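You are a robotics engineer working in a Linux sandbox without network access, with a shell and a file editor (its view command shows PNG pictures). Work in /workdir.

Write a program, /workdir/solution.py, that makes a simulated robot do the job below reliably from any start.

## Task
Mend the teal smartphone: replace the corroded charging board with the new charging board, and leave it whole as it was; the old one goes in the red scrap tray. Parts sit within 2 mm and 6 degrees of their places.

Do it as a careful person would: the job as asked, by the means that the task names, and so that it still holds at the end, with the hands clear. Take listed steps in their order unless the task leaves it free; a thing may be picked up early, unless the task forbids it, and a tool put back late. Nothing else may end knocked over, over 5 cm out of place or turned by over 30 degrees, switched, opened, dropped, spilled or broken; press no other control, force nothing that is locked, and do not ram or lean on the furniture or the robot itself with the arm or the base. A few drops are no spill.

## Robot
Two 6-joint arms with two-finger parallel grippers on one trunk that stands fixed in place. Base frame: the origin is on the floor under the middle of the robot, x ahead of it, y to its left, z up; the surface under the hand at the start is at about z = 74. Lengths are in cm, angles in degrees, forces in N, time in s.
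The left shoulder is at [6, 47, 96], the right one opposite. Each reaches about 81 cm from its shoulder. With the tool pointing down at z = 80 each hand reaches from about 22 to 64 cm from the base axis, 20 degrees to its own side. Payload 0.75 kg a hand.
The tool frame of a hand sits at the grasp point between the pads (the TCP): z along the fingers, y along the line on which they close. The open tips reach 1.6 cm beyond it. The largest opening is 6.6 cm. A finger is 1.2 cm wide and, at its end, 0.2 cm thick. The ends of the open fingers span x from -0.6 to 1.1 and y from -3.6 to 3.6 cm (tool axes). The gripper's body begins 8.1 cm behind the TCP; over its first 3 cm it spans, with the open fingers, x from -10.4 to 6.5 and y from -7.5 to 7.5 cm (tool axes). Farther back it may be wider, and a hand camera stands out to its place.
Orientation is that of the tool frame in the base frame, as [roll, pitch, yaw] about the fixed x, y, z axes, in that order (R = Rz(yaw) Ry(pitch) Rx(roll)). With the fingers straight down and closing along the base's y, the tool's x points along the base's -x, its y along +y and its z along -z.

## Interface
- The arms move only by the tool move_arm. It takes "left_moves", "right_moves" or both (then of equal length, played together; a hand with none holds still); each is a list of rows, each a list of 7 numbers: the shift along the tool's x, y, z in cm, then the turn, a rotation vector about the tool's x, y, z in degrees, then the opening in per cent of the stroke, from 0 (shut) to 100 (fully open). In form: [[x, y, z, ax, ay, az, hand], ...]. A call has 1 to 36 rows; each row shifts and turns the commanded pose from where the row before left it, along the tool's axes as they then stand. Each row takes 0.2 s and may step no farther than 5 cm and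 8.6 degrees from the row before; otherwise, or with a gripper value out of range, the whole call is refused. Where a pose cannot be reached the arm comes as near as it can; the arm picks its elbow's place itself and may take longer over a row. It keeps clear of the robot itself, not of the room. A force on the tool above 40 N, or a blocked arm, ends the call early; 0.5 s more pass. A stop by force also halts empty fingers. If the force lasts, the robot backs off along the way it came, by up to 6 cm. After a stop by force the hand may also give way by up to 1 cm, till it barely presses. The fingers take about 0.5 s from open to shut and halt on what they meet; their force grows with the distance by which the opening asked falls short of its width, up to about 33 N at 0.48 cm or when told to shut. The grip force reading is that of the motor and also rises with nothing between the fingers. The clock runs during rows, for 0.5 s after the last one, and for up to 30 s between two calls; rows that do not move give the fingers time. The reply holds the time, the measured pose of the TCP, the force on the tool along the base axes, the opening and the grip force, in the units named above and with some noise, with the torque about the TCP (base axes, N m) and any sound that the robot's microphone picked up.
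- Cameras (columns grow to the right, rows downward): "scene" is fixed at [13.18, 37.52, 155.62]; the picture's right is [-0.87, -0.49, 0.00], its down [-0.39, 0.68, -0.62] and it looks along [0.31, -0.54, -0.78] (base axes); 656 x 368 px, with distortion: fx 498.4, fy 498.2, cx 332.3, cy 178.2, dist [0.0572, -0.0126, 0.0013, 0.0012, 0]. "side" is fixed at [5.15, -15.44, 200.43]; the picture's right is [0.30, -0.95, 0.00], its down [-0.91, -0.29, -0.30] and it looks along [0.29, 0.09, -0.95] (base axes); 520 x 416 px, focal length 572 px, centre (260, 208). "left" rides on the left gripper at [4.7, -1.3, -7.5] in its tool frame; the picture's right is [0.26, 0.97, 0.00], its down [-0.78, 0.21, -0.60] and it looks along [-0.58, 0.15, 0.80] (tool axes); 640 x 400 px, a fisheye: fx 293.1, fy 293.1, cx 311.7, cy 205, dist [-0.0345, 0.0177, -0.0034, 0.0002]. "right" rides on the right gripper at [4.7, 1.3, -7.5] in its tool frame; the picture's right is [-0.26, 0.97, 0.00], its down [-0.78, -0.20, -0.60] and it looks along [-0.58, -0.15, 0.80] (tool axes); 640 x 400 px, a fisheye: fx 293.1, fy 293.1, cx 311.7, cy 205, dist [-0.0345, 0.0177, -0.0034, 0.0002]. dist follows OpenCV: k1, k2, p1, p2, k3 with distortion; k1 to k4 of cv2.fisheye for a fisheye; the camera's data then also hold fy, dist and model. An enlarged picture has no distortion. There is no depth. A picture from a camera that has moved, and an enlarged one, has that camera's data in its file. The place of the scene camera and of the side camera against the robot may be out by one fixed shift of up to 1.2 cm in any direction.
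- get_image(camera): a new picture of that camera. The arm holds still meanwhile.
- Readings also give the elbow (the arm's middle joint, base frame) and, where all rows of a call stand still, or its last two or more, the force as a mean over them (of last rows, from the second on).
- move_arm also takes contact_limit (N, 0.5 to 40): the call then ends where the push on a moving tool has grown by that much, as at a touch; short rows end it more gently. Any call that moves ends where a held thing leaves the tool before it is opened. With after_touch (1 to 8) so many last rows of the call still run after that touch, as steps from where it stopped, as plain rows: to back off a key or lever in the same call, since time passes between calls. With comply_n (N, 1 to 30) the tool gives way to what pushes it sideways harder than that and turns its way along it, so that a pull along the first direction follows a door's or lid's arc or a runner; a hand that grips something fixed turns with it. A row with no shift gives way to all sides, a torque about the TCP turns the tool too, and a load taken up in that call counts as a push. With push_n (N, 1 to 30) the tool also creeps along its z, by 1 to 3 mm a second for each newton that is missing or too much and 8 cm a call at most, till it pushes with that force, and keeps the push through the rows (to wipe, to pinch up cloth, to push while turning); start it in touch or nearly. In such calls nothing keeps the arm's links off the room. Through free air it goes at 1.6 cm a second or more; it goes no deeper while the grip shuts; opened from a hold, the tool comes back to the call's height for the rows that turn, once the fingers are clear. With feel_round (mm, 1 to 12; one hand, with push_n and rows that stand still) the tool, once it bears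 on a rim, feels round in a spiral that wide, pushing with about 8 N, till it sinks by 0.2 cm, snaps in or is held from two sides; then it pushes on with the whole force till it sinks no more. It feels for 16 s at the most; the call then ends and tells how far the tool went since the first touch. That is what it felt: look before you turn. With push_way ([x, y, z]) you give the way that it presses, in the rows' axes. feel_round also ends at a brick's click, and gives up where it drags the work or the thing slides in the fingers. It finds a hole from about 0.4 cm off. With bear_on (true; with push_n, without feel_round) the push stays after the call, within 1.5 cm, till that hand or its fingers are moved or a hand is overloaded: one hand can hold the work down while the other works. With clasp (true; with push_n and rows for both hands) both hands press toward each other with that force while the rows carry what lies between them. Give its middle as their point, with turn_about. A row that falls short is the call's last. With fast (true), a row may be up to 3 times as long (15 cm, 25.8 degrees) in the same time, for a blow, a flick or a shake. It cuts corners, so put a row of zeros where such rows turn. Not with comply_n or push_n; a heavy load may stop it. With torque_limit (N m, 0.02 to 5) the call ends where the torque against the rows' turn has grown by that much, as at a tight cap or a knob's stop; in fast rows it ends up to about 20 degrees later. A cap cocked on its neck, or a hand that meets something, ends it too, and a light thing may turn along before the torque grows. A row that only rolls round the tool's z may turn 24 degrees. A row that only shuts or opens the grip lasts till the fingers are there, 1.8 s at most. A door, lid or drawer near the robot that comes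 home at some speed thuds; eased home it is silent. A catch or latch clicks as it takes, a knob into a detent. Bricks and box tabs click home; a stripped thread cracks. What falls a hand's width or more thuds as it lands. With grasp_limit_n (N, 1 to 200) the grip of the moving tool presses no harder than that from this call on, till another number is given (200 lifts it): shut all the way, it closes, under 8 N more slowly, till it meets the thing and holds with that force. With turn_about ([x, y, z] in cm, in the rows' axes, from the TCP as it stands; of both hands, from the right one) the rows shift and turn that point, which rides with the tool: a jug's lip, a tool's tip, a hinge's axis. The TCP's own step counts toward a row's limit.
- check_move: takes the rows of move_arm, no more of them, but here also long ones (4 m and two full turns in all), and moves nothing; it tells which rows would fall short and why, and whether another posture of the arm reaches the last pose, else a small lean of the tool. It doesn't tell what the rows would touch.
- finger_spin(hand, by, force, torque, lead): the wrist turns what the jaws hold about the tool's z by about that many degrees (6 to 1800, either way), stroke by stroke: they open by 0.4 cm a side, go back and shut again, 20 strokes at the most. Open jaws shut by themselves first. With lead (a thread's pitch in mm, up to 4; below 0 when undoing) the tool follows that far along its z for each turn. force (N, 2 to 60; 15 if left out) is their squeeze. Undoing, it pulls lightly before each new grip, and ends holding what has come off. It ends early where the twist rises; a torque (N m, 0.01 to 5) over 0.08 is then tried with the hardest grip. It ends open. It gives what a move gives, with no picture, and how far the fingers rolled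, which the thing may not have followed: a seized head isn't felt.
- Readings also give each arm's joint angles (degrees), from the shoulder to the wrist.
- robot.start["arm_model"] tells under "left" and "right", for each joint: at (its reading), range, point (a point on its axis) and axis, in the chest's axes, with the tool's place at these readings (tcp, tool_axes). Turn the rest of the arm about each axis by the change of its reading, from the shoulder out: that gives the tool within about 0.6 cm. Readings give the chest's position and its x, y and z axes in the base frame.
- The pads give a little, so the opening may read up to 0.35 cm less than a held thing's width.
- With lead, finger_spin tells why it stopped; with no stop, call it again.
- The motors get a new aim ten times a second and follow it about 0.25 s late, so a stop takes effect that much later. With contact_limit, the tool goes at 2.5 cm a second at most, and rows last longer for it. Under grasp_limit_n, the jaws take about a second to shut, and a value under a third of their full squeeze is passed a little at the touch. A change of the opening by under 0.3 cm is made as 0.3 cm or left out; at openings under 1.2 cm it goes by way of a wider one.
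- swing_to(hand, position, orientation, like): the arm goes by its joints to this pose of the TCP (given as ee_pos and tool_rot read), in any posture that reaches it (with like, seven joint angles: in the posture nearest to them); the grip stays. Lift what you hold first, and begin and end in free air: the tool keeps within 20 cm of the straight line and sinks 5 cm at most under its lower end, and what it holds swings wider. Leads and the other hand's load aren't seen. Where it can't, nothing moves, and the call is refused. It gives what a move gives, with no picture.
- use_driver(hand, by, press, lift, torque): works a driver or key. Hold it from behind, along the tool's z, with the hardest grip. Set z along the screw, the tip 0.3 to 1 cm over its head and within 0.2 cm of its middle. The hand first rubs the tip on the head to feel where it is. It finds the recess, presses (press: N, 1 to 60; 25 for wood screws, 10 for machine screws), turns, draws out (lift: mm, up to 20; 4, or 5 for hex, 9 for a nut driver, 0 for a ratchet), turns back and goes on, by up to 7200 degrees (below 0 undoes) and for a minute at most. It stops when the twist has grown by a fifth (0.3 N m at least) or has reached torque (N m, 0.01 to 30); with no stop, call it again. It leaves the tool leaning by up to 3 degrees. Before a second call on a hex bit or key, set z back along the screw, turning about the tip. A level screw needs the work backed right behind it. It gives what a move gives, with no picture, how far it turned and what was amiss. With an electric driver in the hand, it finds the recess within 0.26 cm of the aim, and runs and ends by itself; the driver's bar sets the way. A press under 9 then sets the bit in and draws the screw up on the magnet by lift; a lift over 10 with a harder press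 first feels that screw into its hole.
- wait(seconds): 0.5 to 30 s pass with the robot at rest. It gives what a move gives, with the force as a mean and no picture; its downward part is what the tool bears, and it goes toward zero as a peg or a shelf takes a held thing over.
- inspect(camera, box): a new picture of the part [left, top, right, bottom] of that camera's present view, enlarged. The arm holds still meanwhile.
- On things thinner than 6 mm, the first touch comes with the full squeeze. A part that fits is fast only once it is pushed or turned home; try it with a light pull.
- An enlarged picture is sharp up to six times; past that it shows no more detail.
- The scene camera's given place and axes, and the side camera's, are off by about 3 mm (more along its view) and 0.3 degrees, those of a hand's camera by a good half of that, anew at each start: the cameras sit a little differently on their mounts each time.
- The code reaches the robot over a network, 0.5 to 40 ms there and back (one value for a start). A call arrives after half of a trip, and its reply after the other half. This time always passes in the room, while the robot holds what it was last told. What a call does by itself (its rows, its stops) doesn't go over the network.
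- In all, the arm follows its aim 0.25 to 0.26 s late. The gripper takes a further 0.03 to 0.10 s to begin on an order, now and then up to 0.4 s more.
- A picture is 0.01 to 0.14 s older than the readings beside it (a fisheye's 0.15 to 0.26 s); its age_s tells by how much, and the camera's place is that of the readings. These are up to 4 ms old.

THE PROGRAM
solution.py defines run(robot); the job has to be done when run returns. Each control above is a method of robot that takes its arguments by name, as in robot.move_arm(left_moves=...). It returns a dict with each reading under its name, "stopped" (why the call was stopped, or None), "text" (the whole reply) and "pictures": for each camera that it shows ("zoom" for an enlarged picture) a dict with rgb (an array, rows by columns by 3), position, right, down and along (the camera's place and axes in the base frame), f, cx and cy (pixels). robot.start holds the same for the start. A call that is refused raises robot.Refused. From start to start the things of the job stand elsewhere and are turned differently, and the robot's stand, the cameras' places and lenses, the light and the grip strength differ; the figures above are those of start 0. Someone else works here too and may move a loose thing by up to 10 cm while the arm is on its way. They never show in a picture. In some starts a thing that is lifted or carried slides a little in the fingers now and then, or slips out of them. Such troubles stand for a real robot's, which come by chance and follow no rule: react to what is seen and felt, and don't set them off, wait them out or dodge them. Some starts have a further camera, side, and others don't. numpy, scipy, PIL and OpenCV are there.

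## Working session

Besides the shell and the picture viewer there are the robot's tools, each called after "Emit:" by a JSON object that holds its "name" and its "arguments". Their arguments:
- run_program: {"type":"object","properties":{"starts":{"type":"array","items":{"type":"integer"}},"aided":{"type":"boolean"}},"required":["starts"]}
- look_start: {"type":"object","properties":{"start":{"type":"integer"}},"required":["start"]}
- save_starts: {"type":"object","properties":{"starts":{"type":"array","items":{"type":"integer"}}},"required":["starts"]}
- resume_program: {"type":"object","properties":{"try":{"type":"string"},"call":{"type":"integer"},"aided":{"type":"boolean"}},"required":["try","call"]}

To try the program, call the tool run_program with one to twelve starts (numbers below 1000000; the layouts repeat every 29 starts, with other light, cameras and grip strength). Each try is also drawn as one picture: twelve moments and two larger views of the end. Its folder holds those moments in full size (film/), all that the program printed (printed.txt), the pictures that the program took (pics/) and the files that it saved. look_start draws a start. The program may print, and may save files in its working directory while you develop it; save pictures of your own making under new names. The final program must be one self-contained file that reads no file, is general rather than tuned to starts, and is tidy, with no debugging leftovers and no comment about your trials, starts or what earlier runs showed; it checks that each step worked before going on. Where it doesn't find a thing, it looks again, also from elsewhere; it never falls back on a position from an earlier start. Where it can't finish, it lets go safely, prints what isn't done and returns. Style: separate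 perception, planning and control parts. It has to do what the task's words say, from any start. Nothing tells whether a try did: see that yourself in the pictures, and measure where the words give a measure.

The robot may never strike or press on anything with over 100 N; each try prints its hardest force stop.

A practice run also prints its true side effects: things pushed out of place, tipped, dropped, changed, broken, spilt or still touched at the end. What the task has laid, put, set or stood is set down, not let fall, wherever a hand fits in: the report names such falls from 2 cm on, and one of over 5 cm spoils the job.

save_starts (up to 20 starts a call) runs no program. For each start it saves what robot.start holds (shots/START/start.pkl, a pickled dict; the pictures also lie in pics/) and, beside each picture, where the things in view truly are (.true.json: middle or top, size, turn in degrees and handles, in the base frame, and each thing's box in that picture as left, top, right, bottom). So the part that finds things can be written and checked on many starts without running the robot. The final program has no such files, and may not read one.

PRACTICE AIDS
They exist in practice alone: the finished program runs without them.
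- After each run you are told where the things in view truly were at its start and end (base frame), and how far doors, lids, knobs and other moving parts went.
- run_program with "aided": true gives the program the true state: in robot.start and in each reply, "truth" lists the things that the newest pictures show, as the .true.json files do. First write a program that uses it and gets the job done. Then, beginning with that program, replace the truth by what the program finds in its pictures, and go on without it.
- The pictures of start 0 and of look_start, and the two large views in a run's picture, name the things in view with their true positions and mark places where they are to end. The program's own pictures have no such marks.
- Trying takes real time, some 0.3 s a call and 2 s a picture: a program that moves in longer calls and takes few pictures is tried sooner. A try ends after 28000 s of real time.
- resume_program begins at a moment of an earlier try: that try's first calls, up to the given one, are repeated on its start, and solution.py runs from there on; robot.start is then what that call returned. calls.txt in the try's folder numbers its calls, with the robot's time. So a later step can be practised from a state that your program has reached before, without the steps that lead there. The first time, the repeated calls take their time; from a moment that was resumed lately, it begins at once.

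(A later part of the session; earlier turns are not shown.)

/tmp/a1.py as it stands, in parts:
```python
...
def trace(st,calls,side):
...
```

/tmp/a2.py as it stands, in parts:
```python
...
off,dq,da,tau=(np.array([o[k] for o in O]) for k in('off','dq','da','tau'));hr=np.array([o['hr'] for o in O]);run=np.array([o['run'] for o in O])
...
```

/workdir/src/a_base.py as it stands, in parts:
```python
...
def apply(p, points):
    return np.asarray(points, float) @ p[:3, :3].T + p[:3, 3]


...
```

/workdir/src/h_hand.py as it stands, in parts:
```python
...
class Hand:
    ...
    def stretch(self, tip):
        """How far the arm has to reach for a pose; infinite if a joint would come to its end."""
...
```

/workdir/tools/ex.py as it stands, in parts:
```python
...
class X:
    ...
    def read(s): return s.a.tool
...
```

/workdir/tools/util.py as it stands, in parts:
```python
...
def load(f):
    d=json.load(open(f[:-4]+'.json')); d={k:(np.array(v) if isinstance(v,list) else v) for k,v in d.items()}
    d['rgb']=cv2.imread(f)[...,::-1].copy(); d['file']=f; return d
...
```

```bash
cd /workdir; cat src/l_repair.py tools/dev.py tools/mk.sh tools/lg.sh tools/pv.py; ls runs | tail -20
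```

```text
class Repair(Handling):
    """The steps of the job.  Each goes on from the state that it finds, so it can be tried again."""

    def steps(self):
        bench = self.bench
        return ([("look over the bench", self.survey, ())]
                + [(f"take out the {part.name}", self.take_out, (part,)) for part in bench.stack[::-1]]
                + [("put the corroded board in the scrap tray", self.scrap, (bench.old,))]
                + [(f"fit the {part.name}", self.install, (part,)) for part in [bench.new, *bench.stack]])

    def survey(self):
        bench = self.bench
        holder, views = find_holder(self.robot)
        self.hands = sorted((Hand(self.robot, side, holder) for side in ("right", "left")),
                            key=lambda hand: hand.distance(np.zeros(3)))
        self.retire(self.hands[1])
        main = self.active = self.hands[0]
        views = [self.orient(main), *views]
        for view in views:
            self.space.add(view)
        for thing, lifts in ((bench.tray, [0.0]), (bench.new, [-0.6])):
            score, thing.place = max((bench.identify(main, view, thing, lifts, np.zeros(2), 26) for view in views),
                                     key=lambda entry: entry[0])
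            log("survey", thing.name, score, thing.place)  # DEV
            if score < 0.55:
                self.search(thing, thing.middle if score > 0.35 else np.zeros(2))
        bench.pad.place = bench.new.place.copy()
        self.hands.sort(key=lambda hand: hand.distance(np.zeros(3)) + 0.15 * hand.distance(bench.new.middle))
        self.reserve_spots()

    def reserve_spots(self):
        bench, main = self.bench, self.hands[0]
        if lean_for(main, bench.new, [bench.new.place])[1] > 0.5 or tray_plan(bench.tray, bench.old, self.hands)[0] is not main:
            self.spot_for(bench.new, [(hand, 15) for hand in self.hands])
        for part in sorted(bench.stack, key=lambda part: -np.prod((part.body.high - part.body.low)[:2])):
            self.spot_for(part, [(main, lean_for(main, part, [part.place])[0])])

    def spot_for(self, part, reachers):
        """Set a place on the bench aside for a part, if need be at the cost of those set aside for others."""
        space = self.space
        for spots in ({other: place for other, place in space.spots.items() if other is not part}, {}):
            space.spots = spots
            place = space.find(part, self.bench.known(), reachers, np.array([-10.0, 0.0]))
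            if place is not None:
                space.spots[part] = place
                log("spot", part.name, apply(place, part.body.middle), yaw_of(place), [lean for _, lean in reachers])  # DEV
                return place
        raise Trouble(f"there is no room on the bench for the {part.name}")

    def park(self, part, others=()):
        """Set a held part down on the bare bench, where its own hand and the other (hand, lean) pairs reach it."""
        hand, reachers = part.hand, [(part.hand, part.lean), *others]
        place = self.space.spots.get(part)
        for attempt in range(6):
            if attempt or place is None or any(one.stretch(place @ part.hold(lean)) > REACH + 1 for one, lean in reachers):
                place = self.spot_for(part, reachers)
            if self.spot_is_clear(hand, part, place):
                if self.set_down(part, place):
                    return
                self.space.block(grid_over(footprint(part, place, 0)))
        raise Trouble(f"no bare place is to be found for the {part.name}")

    def bring(self, part, hand, goals):
        """Get a part into a hand that is to take it to these poses; the other hand passes it over if need be."""
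        if part.lost:
            self.search(part, part.middle)
        if not part.hand:
            lean, excess = lean_for(hand, part, [part.place, *goals])
            other = next(other for other in self.hands if other is not hand)
            first, other_excess = lean_for(other, part, [part.place])
            self.pick(*((hand, part, lean) if excess < max(0.5, other_excess) else (other, part, first)))
        if part.hand is not hand or any(hand.stretch(goal @ part.hold(part.lean)) > REACH + 2 for goal in goals):
            self.park(part, [(hand, max(15, lean_for(hand, part, goals)[0]))])
            self.pick(hand, part, lean_for(hand, part, [part.place, *goals])[0])

    def take_out(self, part):
        if part.lost:
            self.search(part, part.middle)
        if part.hand or part.over_holder:
            self.bring(part, self.hands[0], [])
            self.park(part)

    def scrap(self, part):
        bench, tray = self.bench, self.bench.tray
        if tray.lost:
            self.search(tray, tray.middle)
        hand, place, lean = tray_plan(tray, part, self.hands)
        if bench.new in self.space.spots:
            self.space.spots[part] = self.space.spots[bench.new]
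        self.bring(part, hand, [])
        self.space.spots.pop(part, None)
        tip = self.tip_for(part, place, lean - part.lean)
        tip[2, 3] = self.cruise(part)
        hand.travel(tip, tip[2, 3])
        view = hand.look(apply(tray.place, tray.corners(1.0)))
        if not bench.measure(hand, view, tray, 1.5, 8, 0.3, 1.0) or bench.resembles(hand, view, tray) < 0.3:
            tray.lost = True
            raise Trouble("the scrap tray is not where it was")
        tray.place = pose([*tray.place[:2, 3], 0], yaw=yaw_of(tray.place))
        _, place, lean = tray_plan(tray, part, [hand])
        if not self.set_down(part, place, lean - part.lean):
            raise Trouble("the corroded board does not come down on the tray's floor")

    def install(self, part):
        hand = self.hands[0]
        if not part.seated:
            self.bring(part, hand, [self.bench.frame.place])
            self.space.spots.pop(part, None)
            self.seat(part)
            if not self.is_seated(hand, part):
                raise Trouble(f"the {part.name} did not drop into its seat")
        if part.presses:
            clicked = any(self.press(hand, part, point) for point in part.presses)
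            if not self.is_seated(hand, part) or not clicked:
                raise Trouble(f"the {part.name} did not click home")

    # ---- when a step goes wrong

    def attempt(self, step, *arguments):
        for left in range(TRIES, 0, -1):
            try:
                return step(*arguments)
            except Trouble as trouble:
                log("TROUBLE", trouble)  # DEV
                if left == 1:
                    raise
                self.recover()

    def recover(self):
        """Bring the working hand to a safe height, and note whether it has lost what it held."""
        hand = self.active
        if hand is None:
            return
        part = self.bench.held_by(hand)
        if part and not self.grips(hand, part):
            part.place, part.hand, part.lost = part.pose, None, True
            part = None
        hand.arm.stopped = None
        if not part and hand.arm.gap > 0.3 and hand.arm.opening == 0:
            hand.grip(hand.arm.gap + 0.8)
        hand.rise(max(0.0, self.cruise(part) - hand.tip[2, 3]), pace=0.4)


TRIES = 3
import pickle,json,os,time,traceback
np.set_printoptions(precision=2,suppress=True,linewidth=220)
DEV={'n':0,'pic':0,'fits':[],'calls':[],'truth':{},'origin':None}
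def P(*a):
    with open('out.txt','a') as f: print(*a,file=f)
def log(*a):
    out=[]
    for x in a:
        if isinstance(x,Hand):
            T=x.tip;x=f"| {x.side[0]} tip {T[:3,3]} F {x.arm.force.round(0)} gap {x.arm.gap} off {(x.arm.chain.solve(x.arm.aim,x.arm.joints)-x.arm.joints)[1:3].round(1)}"
        elif isinstance(x,np.ndarray) and x.shape==(4,4): x=f"{x[:3,3]} yaw {yaw_of(x):.1f}"
        elif isinstance(x,float): x=round(x,2)
        out.append(x)
    P(DEV['n'],*out)
class Spy:
    def __init__(s,robot): s.r=robot; s.start=robot.start; s.Refused=robot.Refused
    def __getattr__(s,n):
        def f(**k):
            r=getattr(s.r,n)(**k); DEV['n']+=1; DEV['pic']+=len(r.get('pictures') or {})>0
            DEV['calls'].append((n,k,{a:b for a,b in r.items() if a!='pictures'}))
            for t in r.get('truth',[]): DEV['truth'][t['name']]=(DEV['n'],t)
            x=[l for l in r['text'].split('\n') if l.startswith(('heard','stopped','felt'))]
            if x or r.get('stopped'): P(DEV['n'],'  !!',x,r.get('stopped'))
            return r
        return f
def _names(L):
    g={id(v):k for k,v in globals().items() if isinstance(v,Body)};g.update({id(FINGERS[k]):k for k in(-1,1)})
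    return [(g.get(id(b),'?'),p.copy()) for b,p in L]
_fit=fit
def fit(view,movers,others,vague,pivot,spread,reach=0.3,twist=0.0):
    t=time.process_time();r=_fit(view,movers,others,vague,pivot,spread,reach,twist)
    m=_names(movers);d=step_of(inverse(pivot)@r.motion@pivot)
    DEV['fits'].append(dict(call=DEV['n'],pose=view.pose.copy(),movers=m,others=_names(others),vague=_names(vague),pivot=pivot.copy(),spread=spread,reach=reach,twist=twist,motion=r.motion,support=r.support,count=r.count))
    if reach<0.75 and r.support<0.62 and DEV['n']>4: P(DEV['n'],f'    fit#{len(DEV["fits"])-1}',m[0][0],f'r{reach:.1f} {r.support:.2f}/{r.count}',d[:3],d[3:].round(1),f'{time.process_time()-t:.1f}s')
    return r
class Pk(pickle.Pickler):
    def persistent_id(s,o):
        if isinstance(o,Spy): return 'ROBOT'
        if isinstance(o,Body): return _names([(o,np.eye(4))])[0][0]
        if isinstance(o,type) and o.__name__ in('Repair','Bench','Hand','Arm','Chain','View','Thing','Part','FreeSpace'): return o.__name__
class Upk(pickle.Unpickler):
    def persistent_load(s,k): return s.robot if k=='ROBOT' else globals()[k]
SHORT={'white battery':'battery','square loudspeaker':'spk','charging coil':'coil','amber link cable':'cable','connector guard':'guard','corroded charging board':'old','teal back cover':'cover','new charging board':'new','smartphone frame':'frame','red scrap tray':'tray'}
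SEEN={}
def truth():
    o=[]
    for n,(c,t) in DEV['truth'].items():
        if n in SHORT and c>=DEV['n']-1:
            if DEV['origin'] is None and n=='smartphone frame': DEV['origin']=np.array([*t['centre'][:2],75.4])
            if DEV['origin'] is not None: 
                x=f"{SHORT[n]} {','.join('%g'%v for v in (np.array(t['centre'])-DEV['origin']).round(1)+0)} y{t['yaw']+90:.0f} t{t['tilt']} z{t['foot_top_z'][0]-75.4:.1f}"
                if SEEN.get(n)!=x: o.append(x)
                SEEN[n]=x
    if o: P('   T',' | '.join(o))
def run(robot):
    cfg=json.load(open('/workdir/dev.json'));robot=Spy(robot);first=0
    if cfg.get('resume') and robot.start['time_s']>1:
        u=Upk(open('/workdir/runs/'+cfg['resume'],'rb'));u.robot=robot;job,first,DEV['n'],DEV['origin']=u.load()
        fresh=Bench()
        for a,b in zip(job.bench.things,fresh.things):
            for k,v in b.__dict__.items():
                if k not in('place','hand','in_hand','seated','lost','lean') or k not in a.__dict__: a.__dict__[k]=v
        for k,v in Repair(robot).__dict__.items(): job.__dict__.setdefault(k,v)
    else: job=Repair(robot)
    t0=time.time()
    try:
        for i,(name,step,args) in enumerate(job.steps()):
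            if i<first: continue
            if i>=cfg.get('stop',99): break
            Pk(open(f's{i}.pkl','wb')).dump((job,i,DEV['n'],DEV['origin']))
            P('=====',i,name,'call',DEV['n'],f'real {time.time()-t0:.0f} cpu {time.process_time():.0f}')
            job.attempt(step,*args) if hasattr(job,'attempt') else step(*args)
            truth()
        Pk(open(f's{i}.pkl' if i>=cfg.get('stop',99) else 'end.pkl','wb')).dump((job,i,DEV['n'],DEV['origin']))
        P('END call',DEV['n'],f'real {time.time()-t0:.0f}')
        if hasattr(job,'finish') and 'stop' not in cfg: job.finish()
    except Exception as e:
        P('FAILED',traceback.format_exc()[-900:]);print('FAILED',repr(e));truth()
        if hasattr(job,'finish') and 'stop' not in cfg: job.finish()
    finally:
        pickle.dump(DEV,open('dev.pkl','wb'))
#!/bin/bash
cat src/[a-y]_*.py tools/dev.py $1 > solution.py
#!/bin/bash
# lg.sh RUN FROMSTEP [TOSTEP] : log of the steps
awk -v a="$2" -v b="${3:-99}" '/^=====/{on=($2>=a && $2<=b)} on' /workdir/runs/$1*/out.txt | grep -v "^ *File\|~~~\|^    [a-z]\|Traceback\|^$" | sed 's/  */ /g;s/\[ /[/g;s/ \]/]/g' | cut -c1-${W:-190}
"""pv.py RUN call[:fit] ... : pictures of calls, with the overlay of a fit"""
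exec(open('/workdir/tools/dv.py').read())
def pics(d):
    D=pickle.load(open(d+'/dev.pkl','rb'));n0=D['n']-len(D['calls'])
    cs=[n0+i+1 for i,c in enumerate(D['calls']) if c[0] in('inspect','get_image')]
    fs=[f for f in sorted(glob.glob(d+'/pics/*.png'),key=lambda f:int(os.path.basename(f).split('_')[0])) if not os.path.basename(f).startswith('000_')]
    return D,dict(zip(cs,fs[len(fs)-len(cs):]))
def body(n): return FINGERS[n] if n in(-1,1) else globals()[n]
def replay(D,F,k):
    f=D['fits'][k];v=View(load(F[f['call']]));v.pose=f['pose'];L=lambda key:[(body(n),p) for n,p in f[key] if n!='?']
    return v,f,L('movers'),L('others'),L('vague')
def drawn(v,mv,ot,vg,M,gain=1.3):
    c=inverse(v.pose);sc=[(b,c@M@p) for b,p in mv]+[(b,c@p) for b,p in ot+vg]
    return overlay(v,sc,range(len(mv)),vague=list(range(len(mv)+len(ot),len(sc))),gain=gain)
if __name__=='__main__' and len(sys.argv)>2:
    d=sorted(glob.glob('/workdir/runs/'+sys.argv[1]+'*'))[0];D,F=pics(d);ims=[]
    for a in sys.argv[2:]:
        if a[0]=='f':
            v,f,mv,ot,vg=replay(D,F,int(a[1:]));im=drawn(v,mv,ot,vg,f['motion']);a+=' c%d'%f['call']
        else: im=(255*(cv2.imread(F[int(a)])/255.)**(1/1.3)).astype(np.uint8)
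        cv2.putText(im,a,(5,22),0,0.8,(0,255,255),2);ims.append(im)
    n=len(ims);mont(ims,cols=min(n,3) if n<7 else 4,w=600 if n<7 else 450,h=600 if n<7 else 450)
015_start6
016_start20
016_start37
016_start8
017_start8
018_start8
019_start8
020_start8
021_start1
021_start2
021_start4
021_start5
022_start1
022_start2
022_start4
022_start5
023_start1
023_start2
023_start4
023_start5
```

```bash
cd /workdir; W=230 tools/lg.sh 023_start1 8 | head -120; cat start0/pics/000_scene.true.json 2>/dev/null | head -c 300; ls shots/1 shots/1/pics
```

```text
===== 8 fit the new board call 179 real 342 cpu 35
181 resembles new board 0.88
185 resembles new board 0.88
185 pick new board 0.68 [0.06 -0.03 -0.72] | l tip [-6.05 10.44 0.69] F [-2. 1. 2.] gap 2.22 off [0.2 -0.]
187 touch 0.03 | l tip [-5.94 10.4 -0.05] F [-10. 9. 15.] gap 2.26 off [1.7 -0.1]
190 grip 0 [-0.06 -0.08 0.03] | l tip [-5.88 10.37 -0.04] F [-9. 10. 13.] gap 0.62 off [1.6 0.]
191 lift 0.45 [-0.15 0.18 0.17]
192 lift 1.0 [-0.2 0.03 0.79]
195 fit#132 HOLDER r0.3 0.53/511 [-0.04 0.01 0.13] [0. 0.2 0.1] 0.2s
195 fit#133 HOLDER r0.1 0.37/386 [0.02 -0. 0.01] [-0. 0.2 -0.1] 0.0s
195 seat new board [-0.08 0.26 0.86] 0.27 [-0.01 -0.01 0.02 0.46 -0.23 0.33]
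197 fit#136 HOLDER r0.3 0.54/498 [-0.02 -0.04 0.04] [-0.3 -0.1 -0.1] 0.2s
197 fit#137 HOLDER r0.1 0.40/400 [0.01 -0. 0.] [0. 0.2 -0.] 0.0s
197 seat new board [0.07 -0.02 0.78] 0.08 [-0.01 -0.01 0.01 0.57 -0.26 0.36]
200 fit#141 HOLDER r0.1 0.51/398 [0.01 0. -0.01] [0. 0.2 -0.] 0.0s
200 seat new board [-0.04 -0.07 0.28] 0.09 [-0.01 0. 0.01 0.6 -0.25 0.37]
205 fit#145 HOLDER r0.1 0.50/400 [0. 0. -0.01] [0. 0.2 -0.] 0.0s
205 seat new board [-0.02 0.02 0.29] 0.03 [-0. -0. 0.01 0.63 -0.25 0.41]
209 fit#149 HOLDER r0.1 0.50/582 [0. 0. -0.01] [0. 0.2 0.1] 0.0s
209 check new board True [0.01 -0. 0.01] 0.01 0.05
 T new -5,0,0.5 y0 t0 z0.3
===== 9 fit the link cable call 209 real 388 cpu 38
212 resembles link cable 0.94
215 resembles link cable 0.88
215 pick link cable 0.71 [-0.11 -0.03 -0.82] | l tip [-11.58 -8.98 -0.29] F [-8. 14. 1.] gap 2.8 off [-0.4 -0.1]
217 touch 0.08 | l tip [-11.65 -9.11 -1.24] F [0. -0. 10.] gap 2.82 off [0.8 -0.1]
220 grip 10 [-0.17 0.04 0.23] | l tip [-11.59 -8.94 -1.27] F [-10. 24. 9.] gap 1.3 off [0.6 0.2]
221 lift 0.45 [0.06 0.01 0.49]
222 lift 1.0 [0.07 0.03 0.95]
226 seat link cable [-0.09 -0.18 1.54] 0.32 [-0.06 -0. 0.24 0.35 -0.11 1.93]
229 seat link cable [0.02 -0.14 0.65] 0.17 [-0.05 -0.01 0.24 0.35 -0.11 1.88]
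231 seat link cable [0.04 -0.03 0.24] 0.05 [-0.05 -0.01 0.24 0.35 -0.11 1.87]
235 check link cable True [0.05 0. 0.] 0.05 0.0
 T cable -1,-0.8,0.7 y0 t0 z0.4
240 press 10 0.2 | l tip [3.29 -0.93 0.9] F [-4. 6. 4.] gap 0.0 off [0.3 0.1]
241 press 10 0.8 | l tip [3.41 -1.09 0.91] F [-2. 4. 7.] gap 0.0 off [0.8 0.2]
242 press 10 1.4 | l tip [3.49 -1.15 0.9] F [-9. 11. 12.] gap 0.0 off [1.5 0.2]
243 press 10 2.0 | l tip [3.68 -1.36 0.57] F [2. -3. 15.] gap 0.0 off [1.5 0.5]
244 press 10 2.6 | l tip [3.7 -1.37 0.55] F [-3. 2. 22.] gap 0.0 off [2.1 0.6]
245 !! ['stopped in row 12 (left hand): the force on the tool passed its limit at 40 N (the readings are from after the stop); the commanded pose is now the measured one'] stopped in row 12 (left hand): the force on the tool passe
245 TROUBLE the left arm stopped: stopped in row 12 (left hand): the force on the tool passed its limit at 40 N (the readings are from after the stop); the commanded pose is now the measured one
254 press 10 0.2 | l tip [3.03 -0.7 0.95] F [-20. 22. 7.] gap 0.0 off [1.7 -1.]
255 press 10 0.8 | l tip [3.28 -0.97 0.94] F [-19. 19. 12.] gap 0.02 off [1.9 -0.3]
256 press 10 1.4 | l tip [3.72 -1.13 0.59] F [1. -1. 13.] gap 0.0 off [2. 0.]
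257 press 10 2.0 | l tip [3.73 -1.14 0.57] F [3. -5. 16.] gap 0.0 off [2.5 0.2]
258 press 10 2.6 | l tip [3.76 -1.16 0.56] F [-22. 22. 25.] gap 0.0 off [3. 0.4]
259 !! ['stopped in row 10 (left hand): the force on the tool passed its limit at 40 N (the readings are from after the stop); the commanded pose is now the measured one'] stopped in row 10 (left hand): the force on the tool passe
259 TROUBLE the left arm stopped: stopped in row 10 (left hand): the force on the tool passed its limit at 40 N (the readings are from after the stop); the commanded pose is now the measured one
265 press 10 0.2 | l tip [3.11 -0.81 0.95] F [-14. 15. 8.] gap 0.0 off [1.2 0.1]
266 press 10 0.8 | l tip [3.4 -0.89 0.64] F [-9. 9. 18.] gap 0.0 off [1.5 -0.]
267 press 10 1.4 | l tip [3.56 -1.03 0.59] F [-5. 6. 13.] gap 0.02 off [1.8 0.5]
268 press 10 2.0 | l tip [3.64 -1.13 0.58] F [-8. 7. 19.] gap 0.02 off [2.3 0.7]
269 press 10 2.6 | l tip [3.67 -1.18 0.57] F [-19. 21. 25.] gap 0.05 off [2.9 0.6]
270 !! ['stopped in row 11 (left hand): the force on the tool passed its limit at 40 N (the readings are from after the stop); the commanded pose is now the measured one'] stopped in row 11 (left hand): the force on the tool passe
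270 TROUBLE the left arm stopped: stopped in row 11 (left hand): the force on the tool passed its limit at 40 N (the readings are from after the stop); the commanded pose is now the measured one
FAILED ^^^^^^^^^
<run_path>.Trouble: the left arm stopped: stopped in row 11 (left hand): the force on the tool passed its limit at 40 N (the readings are from after the stop); the commanded pose is now the measured one
 T new -5,0,0.5 y-1 t0 z0.3 | cable -1.4,-1,0.7 y0 t2 z0.4
shots/1:
pics
start.pkl

shots/1/pics:
000_left.json
000_left.png
000_left.true.json
000_right.json
000_right.png
000_right.true.json
000_scene.json
000_scene.png
000_scene.true.json
000_side.json
000_side.png
000_side.true.json
```

```bash
cd /workdir; grep -h "   T" runs/023_start1/out.txt | cut -c1-400; python3 - <<'E'
import pickle
D=pickle.load(open('runs/023_start1/dev.pkl','rb'))
for n,(c,t) in D['truth'].items(): print(c,t)
E
tools/../tools/pv.py 2>/dev/null; python3 tools/pv.py 023_start1 231 235 238 252 263 2>&1 | tail -3
```

```text
   T frame 0,0,0.6 y0 t0 z0.0 | cover 0,0,0.9 y0 t0 z0.5 | tray 4.7,14,-0.3 y0 t0 z-1.4
   T new -5.8,12.5,-0.1 y0 t0 z-0.3 | cover -14.5,0.1,-0.9 y90 t0 z-1.4 | battery -0.9,0,0.6 y0 t0 z0.4 | coil -0.8,0,0.8 y0 t0 z0.6 | cable -0.9,-0.8,0.5 y0 t0 z0.3
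   T battery -0.9,0.1,0.6 y0 t0 z0.4 | coil -18.2,10.8,-1.1 y0 t0 z-1.4 | spk -5,1.5,0.8 y0 t0 z0.4 | guard -5,-0.6,1 y0 t0 z0.8 | old -5,0,0.5 y0 t0 z0.3
   T battery -0.9,0,0.6 y0 t0 z0.4 | guard -11.5,15.4,-1.2 y0 t0 z-1.4
   T spk -15.1,16.9,-1 y0 t0 z-1.4
   T battery -12.6,10.4,-1.2 y0 t0 z-1.4
   T cable -15.4,-9,-1.2 y1 t0 z-1.4
   T old 4.4,14,-0.8 y0 t0 z-1.0
   T new -5,0,0.5 y0 t0 z0.3
   T cable -1,-0.8,0.7 y0 t0 z0.4
   T new -5,0,0.5 y-1 t0 z0.3 | cable -1.4,-1,0.7 y0 t2 z0.4
270 {'name': 'new charging board', 'centre': [38.8, 5.5, 75.9], 'size': [5.0, 1.8, 0.5], 'yaw': -91.0, 'tilt': 0, 'foot_top_z': [75.7, 76.2]}
270 {'name': 'smartphone frame', 'centre': [43.8, 5.5, 76.0], 'size': [5.8, 12.6, 1.1], 'yaw': -90.0, 'tilt': 0, 'foot_top_z': [75.4, 76.5]}
270 {'name': 'teal back cover', 'centre': [29.3, 5.6, 74.5], 'size': [5.8, 12.6, 1.0], 'yaw': 0.0, 'tilt': 0, 'foot_top_z': [74.0, 74.9]}
270 {'name': 'scrap', 'top': [48.5, 19.5, 74.4], 'size': [11.9, 8.4], 'yaw': -90.0}
270 {'name': 'rubber keypad', 'centre': [40.5, -38.0, 75.4], 'size': [4.4, 4.2, 0.6], 'yaw': -90.0, 'tilt': 0, 'foot_top_z': [75.1, 75.7]}
270 {'name': 'white torch lamp', 'centre': [40.5, -32.0, 75.4], 'size': [1.2, 1.2, 0.6], 'yaw': -90.0, 'tilt': 0, 'foot_top_z': [75.1, 75.6]}
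270 {'name': 'earpiece capsule', 'centre': [40.5, -27.3, 75.3], 'size': [1.8, 0.9, 0.4], 'yaw': -90.0, 'tilt': 0, 'foot_top_z': [75.1, 75.5]}
223 {'name': 'display module', 'centre': [40.5, -21.2, 75.3], 'size': [4.0, 5.0, 0.4], 'yaw': -90.0, 'tilt': 0, 'foot_top_z': [75.1, 75.5]}
223 {'name': 'front housing', 'centre': [53.0, -38.0, 75.6], 'size': [5.4, 12.4, 1.0], 'yaw': -90.0, 'tilt': 0, 'foot_top_z': [75.1, 76.1]}
80 {'name': 'grey chassis', 'centre': [53.0, -29.0, 75.7], 'size': [5.4, 12.4, 1.1], 'yaw': -90.0, 'tilt': 0, 'foot_top_z': [75.1, 76.2]}
270 {'name': 'red scrap tray', 'centre': [48.5, 19.5, 75.1], 'size': [12.5, 9.0, 2.2], 'yaw': -90.0, 'tilt': 0, 'foot_top_z': [74.0, 76.2]}
270 {'name': 'round loudspeaker', 'centre': [51.0, -21.2, 75.4], 'size': [2.0, 2.0, 0.5], 'yaw': -90.0, 'tilt': 0, 'foot_top_z': [75.1, 75.6]}
79 {'name': 'green main board', 'centre': [53.0, -58.0, 75.3], 'size': [4.7, 11.4, 0.5], 'yaw': -90.0, 'tilt': 0, 'foot_top_z': [75.1, 75.6]}
21 {'name': 'yellow battery', 'centre': [40.5, -72.2, 75.4], 'size': [3.6, 5.4, 0.6], 'yaw': -90.0, 'tilt': 0, 'foot_top_z': [75.1, 75.7]}
21 {'name': 'keypad phone leaflet', 'centre': [74.4, -48.0, 87.3], 'size': [42.0, 19.3, 26.5], 'yaw': -90.0, 'tilt': 0, 'foot_top_z': [74.0, 100.5]}
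270 {'name': 'smartphone leaflet', 'centre': [71.0, 5.8, 87.3], 'size': [42.0, 19.3, 26.5], 'yaw': -89.0, 'tilt': 0, 'foot_top_z': [74.0, 100.5]}
270 {'name': 'white battery', 'centre': [31.2, 15.9, 74.2], 'size': [4.4, 5.6, 0.5], 'yaw': -90.0, 'tilt': 0, 'foot_top_z': [74.0, 74.5]}
270 {'name': 'charging coil', 'centre': [25.6, 16.3, 74.3], 'size': [5.0, 4.0, 0.6], 'yaw': -90.0, 'tilt': 0, 'foot_top_z': [74.0, 74.6]}
270 {'name': 'amber link cable', 'centre': [42.4, 4.5, 76.1], 'size': [1.4, 7.9, 0.5], 'yaw': -90.0, 'tilt': 2, 'foot_top_z': [75.8, 76.5]}
270 {'name': 'square loudspeaker', 'centre': [28.7, 22.4, 74.4], 'size': [1.5, 1.4, 0.7], 'yaw': -90.0, 'tilt': 0, 'foot_top_z': [74.0, 74.7]}
270 {'name': 'connector guard', 'centre': [32.3, 20.9, 74.2], 'size': [2.0, 1.7, 0.4], 'yaw': -90.0, 'tilt': 0, 'foot_top_z': [74.0, 74.4]}
270 {'name': 'corroded charging board', 'centre': [48.2, 19.5, 74.6], 'size': [5.0, 1.8, 0.5], 'yaw': -90.0, 'tilt': 0, 'foot_top_z': [74.4, 74.9]}
    else: im=(255*(cv2.imread(F[int(a)])/255.)**(1/1.3)).astype(np.uint8)
                              ~^^^^^^^^
KeyError: 252
```

```bash
cd /workdir; python3 - <<'E'
import pickle
D=pickle.load(open('runs/023_start1/dev.pkl','rb'))
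print([i+1 for i,c in enumerate(D['calls']) if c[0] in('inspect','get_image')][-12:])
E
python3 tools/pv.py 023_start1 231 235 238 2>&1 | tail -3; ls runs/023_start1/film; ls start0/pics
```

```text
[205, 209, 212, 215, 219, 226, 229, 231, 235, 238, 249, 263]
00_0s.png
01_35s.png
02_54s.png
03_78s.png
04_94s.png
05_115s.png
06_137s.png
07_161s.png
08_191s.png
09_238s.png
10_281s.png
11_320s.png
000_left.json
000_left.png
000_right.json
000_right.png
000_scene.json
000_scene.png
000_side.json
000_side.png
```

View /workdir/view/a.png

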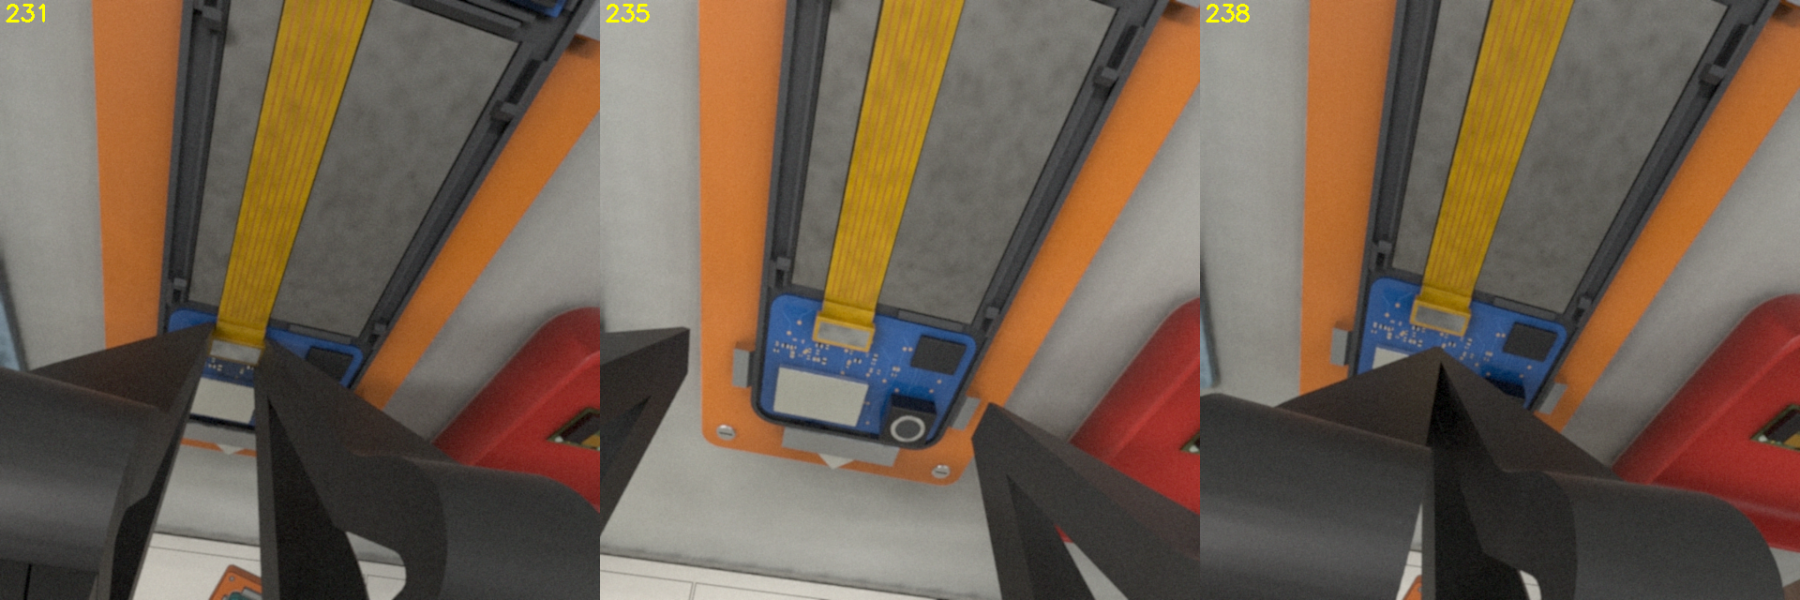

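```bash
cd /workdir; cat /tmp/a2.py; sed -n 1,30p tools/dv.py
```

```text
exec(open('/tmp/a1.py').read().split("if __name__")[0].replace("reach=c.stretch(T)","reach=c.stretch(T),hr=np.linalg.norm((apply(T,c.wrist)-c.shoulder)[:2]),q=q1"))
O=[]
for d in sorted(glob.glob('runs/*_start*')):
    n=int(d.split('start')[1].split('_')[0])
    try:
        if os.path.exists(d+'/log.pkl'): st,calls=pickle.load(open(d+'/log.pkl','rb'))[:2]
        else: st,calls=pickle.load(open(f'shots/{n}/start.pkl','rb')),pickle.load(open(d+'/dev.pkl','rb'))['calls']
        if 'arm_model' not in st: st=pickle.load(open(f'shots/{n}/start.pkl','rb'))
        if calls[0][2].get('time_s',0)>40: continue
        for side in('left','right'):
            o=trace(st,calls,side)
            for x in o: x['run']=d+side[0]
            O+=o
    except Exception as e: print(d,repr(e)[:80])
off,dq,da,tau=(np.array([o[k] for o in O]) for k in('off','dq','da','tau'));hr=np.array([o['hr'] for o in O]);run=np.array([o['run'] for o in O])
for r in sorted(set(run)):
    for s in(1,-1):
        m=(s*dq[:,1]>0.1)&(s*da[:,1]>0)&(run==r)&(abs(off[:,1])<3)
        if m.sum()>3: print(r,s,m.sum(),'hr',np.percentile(hr[m],[10,50,90]).round(0),'off',np.percentile(off[m,1],[10,50,90]).round(2))
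rows=np.array([o['rows'] for o in O])
for j in range(6):
  for s in(1,-1):
    m=(s*dq[:,j]>0.15)&(s*da[:,j]>0)&(abs(off[:,j])<3)
    print(j,s,[(lo,int((m&(hr>=lo)&(hr<lo+6)).sum()),np.percentile(off[m&(hr>=lo)&(hr<lo+6),j],[25,50,75]).round(2).tolist()) for lo in(26,32,38,44,50) if (m&(hr>=lo)&(hr<lo+6)).sum()>1])
m=(dq[:,1]<-0.02)&(da[:,1]<0)&(hr>49)
print(np.c_[hr[m],rows[m],dq[m,1],da[m,1],off[m,1],tau[m,1]].round(2)[np.argsort(dq[m,1])].tolist())
import sys,glob,os,json,pickle
sys.path.insert(0,'/workdir/tools')
from util import load,last,mont
for f in sorted(glob.glob('/workdir/src/[a-y]_*.py')): exec(compile(open(f).read(),f,'exec'))
np.set_printoptions(precision=3,suppress=True,linewidth=200)
def overlay(view,scene,targets,vague=(),gain=1.0,scale=1.0):
    im=(255*(view.rgb[...,::-1]/255.)**(1/gain)).astype(np.uint8).copy()
    if scale!=1: im=cv2.resize(im,None,fx=scale,fy=scale,interpolation=cv2.INTER_CUBIC)
    e=Edges(view,scene,targets,np.eye(4),0.05,limit=4000,vague=vague)
    if e.count:
        pl,s=e.nearest(np.zeros(e.count),1.0)
        for p,a,b in zip(e.pixels,pl,s):
            cv2.circle(im,tuple(int(round(x)) for x in ((p+0.5)*scale-0.5)*16),16,(0,255,0) if abs(a)<1.5 and b>0.3 else (0,0,255),-1,cv2.LINE_AA,4)
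    return im
def top(view,frame,z,xr,yr,s=60,grid=1.0,gain=1.0):
    xs=np.arange(xr[0],xr[1],1/s);ys=np.arange(yr[1],yr[0],-1/s)
    X,Y=np.meshgrid(xs,ys);P=np.stack([X,Y,np.full_like(X,z)],-1)
    u=view.project(apply(frame,P)).astype(np.float32)
    im=cv2.remap(view.rgb,u[...,0],u[...,1],cv2.INTER_CUBIC)[...,::-1].copy()
    if gain!=1: im=(255*(im/255.)**(1/gain)).astype(np.uint8)
    if grid:
        o=im.copy()
        gx=np.arange(np.ceil(xr[0]/grid)*grid,xr[1],grid);gy=np.arange(np.ceil(yr[0]/grid)*grid,yr[1],grid)
        for x in gx: k=int(round((x-xr[0])*s)); cv2.line(o,(k,0),(k,im.shape[0]),(0,255,255),1)
        for y in gy: k=int(round((yr[1]-y)*s)); cv2.line(o,(0,k),(im.shape[1],k),(0,255,255),1)
        im=cv2.addWeighted(im,0.75,o,0.25,0)
        for x in gx: cv2.putText(im,f'{x:.3g}' if abs(x)>1e-6 else '0',(int(round((x-xr[0])*s))+1,10),0,0.38,(0,255,255))
        for y in gy: cv2.putText(im,f'{y:.3g}' if abs(y)>1e-6 else '0',(0,int(round((yr[1]-y)*s))-2),0,0.38,(0,255,255))
    return im
def mount0(side):
```

```bash
cd /workdir; sed -n 1,40p /tmp/a1.py; cat > /tmp/a3.py <<'E'
exec(open('/tmp/a2.py').read().split("for r in sorted(set(run))")[0])
print(len(O))
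for j in range(6):
    m=abs(off[:,j])<5
    A=np.c_[off[m,j],np.ones(m.sum())]
    k=np.linalg.lstsq(A,tau[m,j],rcond=None)[0]
    print(j,k,np.std(tau[m,j]-A@k),np.std(tau[m,j]))
    A=np.c_[off[m,j],np.ones(m.sum()),hr[m]-44]
    k=np.linalg.lstsq(A,tau[m,j],rcond=None)[0]
    print('  ',k,np.std(tau[m,j]-A@k))
E
python3 /tmp/a3.py
```

```text
exec(open('tools/dv.py').read())
def trace(st,calls,side):
    c=Chain(st,side);rd=lambda r:pose(r[side+'_ee_pos'],Rotation.from_euler('xyz',r[side+'_tool_rot'],degrees=True).as_matrix())
    aim=rd(st);q=c.solve(aim,np.array(st[side+'_joint angles'])[Chain.LIVE]);qa=q.copy();out=[]
    for n,k,r in calls:
        if n!='move_arm' or side+'_moves' not in k: continue
        A=[qa]
        for row in k[side+'_moves']:
            aim=aim@nudge(np.array(row[:6]))
            if any(row[:6]): A.append(c.solve(aim,A[-1]))
        qa=A[-1];q1=c.solve(rd(r),np.array(r[side+'_joint angles'])[Chain.LIVE])
        T,J=c.forward(q1);tau=np.degrees(J[:3].T@np.array(r[side+'_force']))/100+J[3:].T@np.array(r[side+'_ft_torque'])
        if len(A)>1: out.append(dict(off=qa-q1,dq=q1-q,da=A[-1]-A[-2],rows=len(A)-1,reach=c.stretch(T),z=T[2,3],tau=tau,gap=r[side+'_finger_gap']))
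        q=q1
        if r['stopped']: aim=rd(r);qa=q1
    return out
if __name__=='__main__':
  st=pickle.load(open('shots/8/start.pkl','rb'))
  O=trace(st,pickle.load(open('runs/017_start8/log.pkl','rb'))[1],'right')+trace(st,pickle.load(open('runs/020_start8/dev.pkl','rb'))['calls'],'right')
  off,dq,da,tau=(np.array([o[k] for o in O]) for k in('off','dq','da','tau'));reach=np.array([o['reach'] for o in O]);rows=np.array([o['rows'] for o in O])
  for j in range(6):
    for s in(1,-1):
        m=(s*dq[:,j]>0.1)&(s*da[:,j]>0)
        print(j,s,m.sum(),'off q',np.percentile(off[m,j],[10,25,50,75,90]).round(2),'tau',np.percentile(tau[m,j],[10,50,90]).round(2))
    print('   K',np.polyfit(off[:,j],tau[:,j],1).round(2),np.corrcoef(off[:,j],tau[:,j])[0,1].round(2))
  for s in (1,-1):
    m=(s*dq[:,1]>0.1)&(s*da[:,1]>0);print(np.c_[reach[m],off[m,1],dq[m,1],tau[m,1]][:40].round(1).tolist())
runs/003_start1 FileNotFoundError(2, 'No such file or directory')
runs/004_start1 FileNotFoundError(2, 'No such file or directory')
runs/005_start8 FileNotFoundError(2, 'No such file or directory')
runs/011_start8 FileNotFoundError(2, 'No such file or directory')
runs/012_start8 FileNotFoundError(2, 'No such file or directory')
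runs/014_start8 FileNotFoundError(2, 'No such file or directory')
runs/015_start1 FileNotFoundError(2, 'No such file or directory')
runs/015_start2 FileNotFoundError(2, 'No such file or directory')
runs/015_start3 FileNotFoundError(2, 'No such file or directory')
runs/015_start4 FileNotFoundError(2, 'No such file or directory')
runs/015_start5 FileNotFoundError(2, 'No such file or directory')
runs/015_start6 FileNotFoundError(2, 'No such file or directory')
runs/016_start20 FileNotFoundError(2, 'No such file or directory')
runs/016_start37 FileNotFoundError(2, 'No such file or directory')
runs/016_start8 FileNotFoundError(2, 'No such file or directory')
2022
0 [-0.127  0.022] 0.4164579958721758 0.42322950549386007
   [-0.127  0.02   0.   ] 0.41645301106555066
1 [-1.458 -0.449] 2.0683286972205623 2.7205348667874443
   [-1.458 -0.446 -0.001] 2.0683245761180244
2 [-1.198  0.474] 3.278524760213926 3.3986018057490326
   [-1.274 -0.119  0.094] 3.2001781517232497
3 [-0.056  0.024] 0.15591549693844237 0.15798548686343292
   [-0.056  0.03  -0.001] 0.15578284124397973
4 [-0.89  -0.117] 2.3268227181417465 2.3603618929973957
   [-0.848 -0.402  0.046] 2.30072177900705
5 [-0.002  0.001] 0.0457117570855363 0.04574355740335804
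   [-0.001  0.003 -0.   ] 0.0456649459427411
```

```bash
cd /workdir; cat > /tmp/a3.py <<'E'
src=open('/tmp/a1.py').read().split("if __name__")[0].replace("reach=c.stretch(T)","reach=c.stretch(T),hr=np.linalg.norm((apply(T,c.wrist)-c.shoulder)[:2]),q=q1,J=J,T=T,F=np.array(r[side+'_force']),M=np.array(r[side+'_ft_torque']),w=apply(T,c.wrist),sh=c.shoulder")
exec(src)
O=[]
for d in sorted(glob.glob('runs/02[1-9]_start*')):
    n=int(d.split('start')[1].split('_')[0])
    try:
        st,calls=pickle.load(open(f'shots/{n}/start.pkl','rb')),pickle.load(open(d+'/dev.pkl','rb'))['calls']
        if calls[0][2].get('time_s',0)>40: continue
        for side in('left','right'):
            o=trace(st,calls,side)
            for x in o: x['run']=d+side[0]
            O+=o
    except Exception as e: print(d,repr(e)[:80])
off=np.array([o['off'] for o in O]);hr=np.array([o['hr'] for o in O])
def tw(o):
    J=o['J'];Jw=J[:3]+np.radians(np.cross(J[3:].T,o['w']-o['T'][:3,3])).T
    return np.degrees(Jw.T@o['F'])/100
tau=np.array([tw(o) for o in O])
if __name__=='__main__':
  for j in range(3):
    m=(abs(off)<5).all(1)&(np.array([o['z'] for o in O])>78.5)
    A=np.c_[off[m],np.ones(m.sum()),hr[m]-44]
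    k=np.linalg.lstsq(A,tau[m,j],rcond=None)[0]
    print(j,m.sum(),k,np.std(tau[m,j]-A@k),np.std(tau[m,j]))
  for o,t in zip(O,tau):
    if o['F'][2]>12: print(o['run'][5:],round(o['hr']),o['F'],o['M'],o['off'].round(1),t[:3].round(1))
E
python3 /tmp/a3.py | head -70
```

```text
0 677 [-0.231  0.011 -0.039 -0.158 -0.095 -0.069  0.013  0.001] 0.33653510671403447 0.35370247960603846
1 677 [-0.204 -2.587 -0.72  -0.652  0.639 -0.251 -0.186 -0.062] 0.5378268188952556 3.1269653605200745
2 677 [-0.181 -0.502 -0.982  0.401 -0.22   0.103 -0.004  0.042] 1.3729793595056516 1.613457829344399
021_start4r 42 [-0.1  1.4 13.4] [-0.56  0.62  0.09] [-0.   1.   0.3  0.4 -0.8 -0.2] [ 0.4 -5.6 -3. ]
021_start4r 32 [ 0.6  0.5 13.4] [-0.53  0.15  0.  ] [-0.   1.2  0.4  0.8 -0.6 -0.8] [-0.1 -4.2 -2.2]
021_start4r 32 [-5.7 -3.  14.7] [-0.09  0.49 -0.05] [-0.   1.4 -0.  -0.5 -0.7  0.4] [ 0.  -4.7 -0.6]
022_start1l 37 [ 2.  -4.4 12.2] [ 0.44  0.19 -0.07] [ 0.   1.   0.4  1.3 -0.4 -0.9] [ 0.3 -4.5 -3.3]
022_start1l 34 [ 2.4 -1.  13.5] [ 0.38  0.4  -0.03] [ 0.3  1.3  0.3  0.9 -0.5 -0.5] [-0.4 -4.7 -2.8]
022_start1l 41 [ 1.6 -0.4 14.5] [0.55 0.46 0.02] [ 0.1  1.1  0.5  1.  -0.4 -0.6] [-0.4 -5.9 -3.2]
022_start2r 42 [-1.9 -3.6 13.9] [-0.4   0.21  0.03] [-0.1  1.3  0.4  0.6 -0.9 -0.3] [ 0.  -5.8 -1.9]
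022_start4r 32 [-5.4 -5.5 15.8] [-0.18  0.27 -0.02] [-0.   1.5  0.2  0.5 -0.9 -0.5] [ 0.3 -5.  -0.4]
022_start4r 32 [-5.6 -2.  17.5] [-0.12  0.38  0.02] [ 0.   1.5  0.2 -0.5 -1.1  0.3] [ 0.3 -5.6 -1.2]
022_start4r 30 [ 1.1  1.7 14.5] [-0.3   0.41  0.02] [ 0.1  1.3  0.5 -0.6 -0.7  0.6] [ 0.3 -4.3 -2.6]
022_start4r 32 [-7.2 -4.8 15. ] [-0.28  0.42 -0.07] [-0.   1.3  0.1 -0.1 -0.7  0.1] [ 0.2 -4.8 -0.1]
022_start5r 47 [ -6.3 -11.9  12.2] [-0.62  0.41 -0.09] [ 0.   1.   0.6 -0.  -1.4  0.2] [ 0.  -5.7 -0.2]
022_start5r 55 [ -8.2 -16.8  12.3] [-0.54  0.26 -0.09] [-0.1  0.8  0.8  0.6 -1.2 -0.1] [-0.  -6.7 -0.9]
023_start1l 37 [-6.5  5.7 17.5] [0.12 0.17 0.06] [ 0.   1.7  0.2  0.8 -0.1 -0.5] [ 0.2 -6.5 -1.1]
023_start1l 34 [-6.1  4.4 15. ] [-0.3  -0.28 -0.03] [ 0.   1.7  0.3  0.6  0.2 -0.3] [ 0.5 -5.1 -0.6]
023_start1l 40 [-4.8  4.5 15.8] [ 0.14  0.08 -0.04] [-0.   1.7 -0.   0.7 -0.1 -0.4] [ 0.3 -6.4 -1.6]
023_start1l 45 [-10.5   8.9  14.7] [ 0.13 -0.09 -0.02] [ 0.1  1.7 -0.1  0.5  0.1 -0.2] [ 0.4 -6.7 -0.6]
023_start1l 57 [-9.1 11.  12.3] [0.11 0.21 0.02] [ 0.1  1.5  0.2  0.5 -0.4  0.1] [-0.3 -7.2 -2.1]
023_start1l 57 [ 2.5 -3.4 14.9] [0.36 0.39 0.05] [ 0.1  1.5  0.5  0.4 -0.3  0.2] [ 0.2 -8.4 -4.6]
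023_start1l 57 [-2.9  2.2 21.9] [0.44 0.41 0.01] [ 0.1  2.1  0.6  0.5 -0.8  0.2] [  0.4 -12.5  -5.8]
023_start1l 57 [ 1.1 -1.3 12.9] [0.2  0.21 0.08] [0.1 2.  0.  0.3 0.2 0.3] [ 0.  -7.3 -3.8]
023_start1l 57 [ 3.3 -5.2 16.5] [ 0.21 -0.08 -0.01] [ 0.2  2.5  0.2  0.4 -0.4  0.2] [ 0.6 -9.3 -5.3]
023_start1l 57 [-21.5  22.4  25. ] [-0.12 -0.29 -0.07] [ 0.1  3.   0.4  0.5 -1.2  0.1] [  0.6 -14.6  -4. ]
023_start1l 57 [-9.1  9.2 17.9] [0.06 0.02 0.  ] [ 0.1  1.5 -0.  -0.  -0.   0.5] [  0.3 -10.3  -3.8]
023_start1l 57 [-4.6  5.6 13.3] [0.32 0.41 0.05] [ 0.1  1.8  0.5  0.2 -0.6  0.5] [-0.2 -7.6 -3. ]
023_start1l 57 [-8.3  7.4 19. ] [ 0.19  0.17 -0.09] [ 0.1  2.3  0.7  0.3 -0.8  0.4] [  0.7 -10.9  -4.3]
023_start1l 57 [-19.3  21.   25.3] [ 0.14  0.05 -0.05] [-0.   2.9  0.6  0.4 -1.3  0.3] [  0.2 -14.7  -4.3]
023_start4r 40 [-2.7 -0.6 16.3] [-0.42 -0.14  0.18] [ 0.8  1.5  0.7  0.5 -0.3 -2.1] [ 0.7 -6.5 -2.7]
023_start4r 29 [-5.5 -8.7 15.7] [ 0.27 -0.28  0.03] [ 0.5  1.7  0.6  0.1 -0.5 -2.9] [-0.4 -4.6  0.5]
023_start4r 30 [ 4.4  0.6 16.1] [-0.07  0.23  0.03] [ 0.6  2.5 -0.7 -0.8  0.7 -2.4] [-0.4 -4.9 -3.4]
023_start4r 31 [ 4.8 -0.6 18.4] [-0.41  0.3   0.03] [ 0.6  2.4 -0.2  0.4 -0.  -3. ] [-1.  -5.7 -3.6]
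023_start4r 30 [ 1.4 -0.4 13.8] [-0.04  0.3  -0.07] [ 0.2  1.9 -0.4  0.8 -0.2 -4.1] [-0.3 -4.2 -2.2]
023_start4r 30 [-3.5 -3.8 20.1] [0.37 0.06 0.01] [ 0.4  2.6 -0.4  0.6 -0.3 -3.5] [-0.4 -6.1 -1.5]
023_start4r 30 [-0.2 -2.8 16.5] [-0.03  0.28 -0.12] [ 0.2  2.2 -0.3  0.8 -0.5 -4. ] [-0.7 -5.  -1.9]
023_start4r 30 [-1.3 -2.8 12.4] [ 0.2   0.08 -0.05] [ 0.2  2.  -0.3  0.6 -0.3 -3.5] [-0.5 -3.8 -1.1]
023_start4r 30 [-4.4 -3.8 17.9] [ 0.12  0.22 -0.01] [ 0.4  2.3 -0.6  0.5 -0.2 -3.4] [-0.2 -5.4 -1. ]
023_start4r 30 [-1.6 -2.6 20.2] [-0.03  0.44 -0.07] [ 0.3  2.3 -0.5  0.9 -0.3 -4.1] [-0.4 -6.1 -2.1]
023_start4r 57 [-6.9 -7.  16.8] [-0.33  0.48 -0.06] [ 0.2  1.4  0.4  0.  -1.   0.5] [ 0.1 -9.7 -3.8]
023_start4r 57 [-3.2 -3.4 23.1] [-0.38  0.62  0.05] [ 0.2  2.2  0.1  0.2 -1.   0.3] [  0.  -13.1  -6.1]
023_start4r 57 [-23.5 -23.6  22.2] [ 0.36 -0.18  0.05] [ 0.1  2.2  0.4  0.5 -0.9  0.1] [  0.6 -13.   -2.9]
023_start4r 57 [ 1.6  1.3 14.7] [-0.29  0.43 -0.02] [ 0.1  2.2 -0.1  0.3 -0.4  0. ] [-0.2 -8.3 -4.4]
023_start4r 57 [-12.4 -15.   14.2] [ 0.36 -0.22  0.03] [ 0.3  2.4 -0.   0.4  0.2 -0.1] [-0.7 -8.3 -2. ]
023_start4r 57 [-21.2 -22.4  21.4] [ 0.35 -0.24  0.06] [ 0.3  2.8  0.3  0.5 -0.6 -0.1] [  0.1 -12.5  -3. ]
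023_start4r 57 [-17.5 -18.4  27.5] [ 0.2  -0.35  0.08] [ 0.3  3.5  0.1  0.5 -1.  -0.2] [  0.1 -15.9  -5.2]
023_start4r 54 [-13.4 -15.5  15.2] [-0.01  0.22  0.02] [-0.   1.9  0.   0.2 -1.  -0.5] [ 0.2 -8.6 -1.6]
023_start4r 54 [-1.7 -2.5 24.8] [-0.5   0.59  0.  ] [-0.   2.6  0.   0.2 -1.2 -0.4] [ -0.2 -13.5  -6.4]
023_start5r 37 [-5.9 -5.6 13.9] [-0.01  0.06 -0.06] [-0.1  1.7  0.1  0.1 -0.1 -0. ] [ 0.3 -5.1 -0.5]
023_start5r 37 [-5.6 -6.8 13.9] [ 0.13  0.07 -0.06] [ 0.1  1.7  0.1  0.2 -0.  -0. ] [ 0.3 -5.1 -0.3]
023_start5r 38 [-4.9 -7.8 14.4] [-0.02  0.08 -0.06] [-0.   1.6  0.1  0.5 -0.1 -0.2] [-0.1 -5.3 -0.3]
023_start5r 37 [-4.4 -7.8 14.9] [-0.02  0.07  0.  ] [ 0.1  1.5  0.3 -0.4 -0.3  0.2] [-0.3 -5.5 -0.4]
023_start5r 37 [-4.8 -7.  13.6] [ 0.02  0.07 -0.04] [-0.1  1.5  0.   0.1  0.2 -0.5] [ 0.  -5.  -0.3]
```

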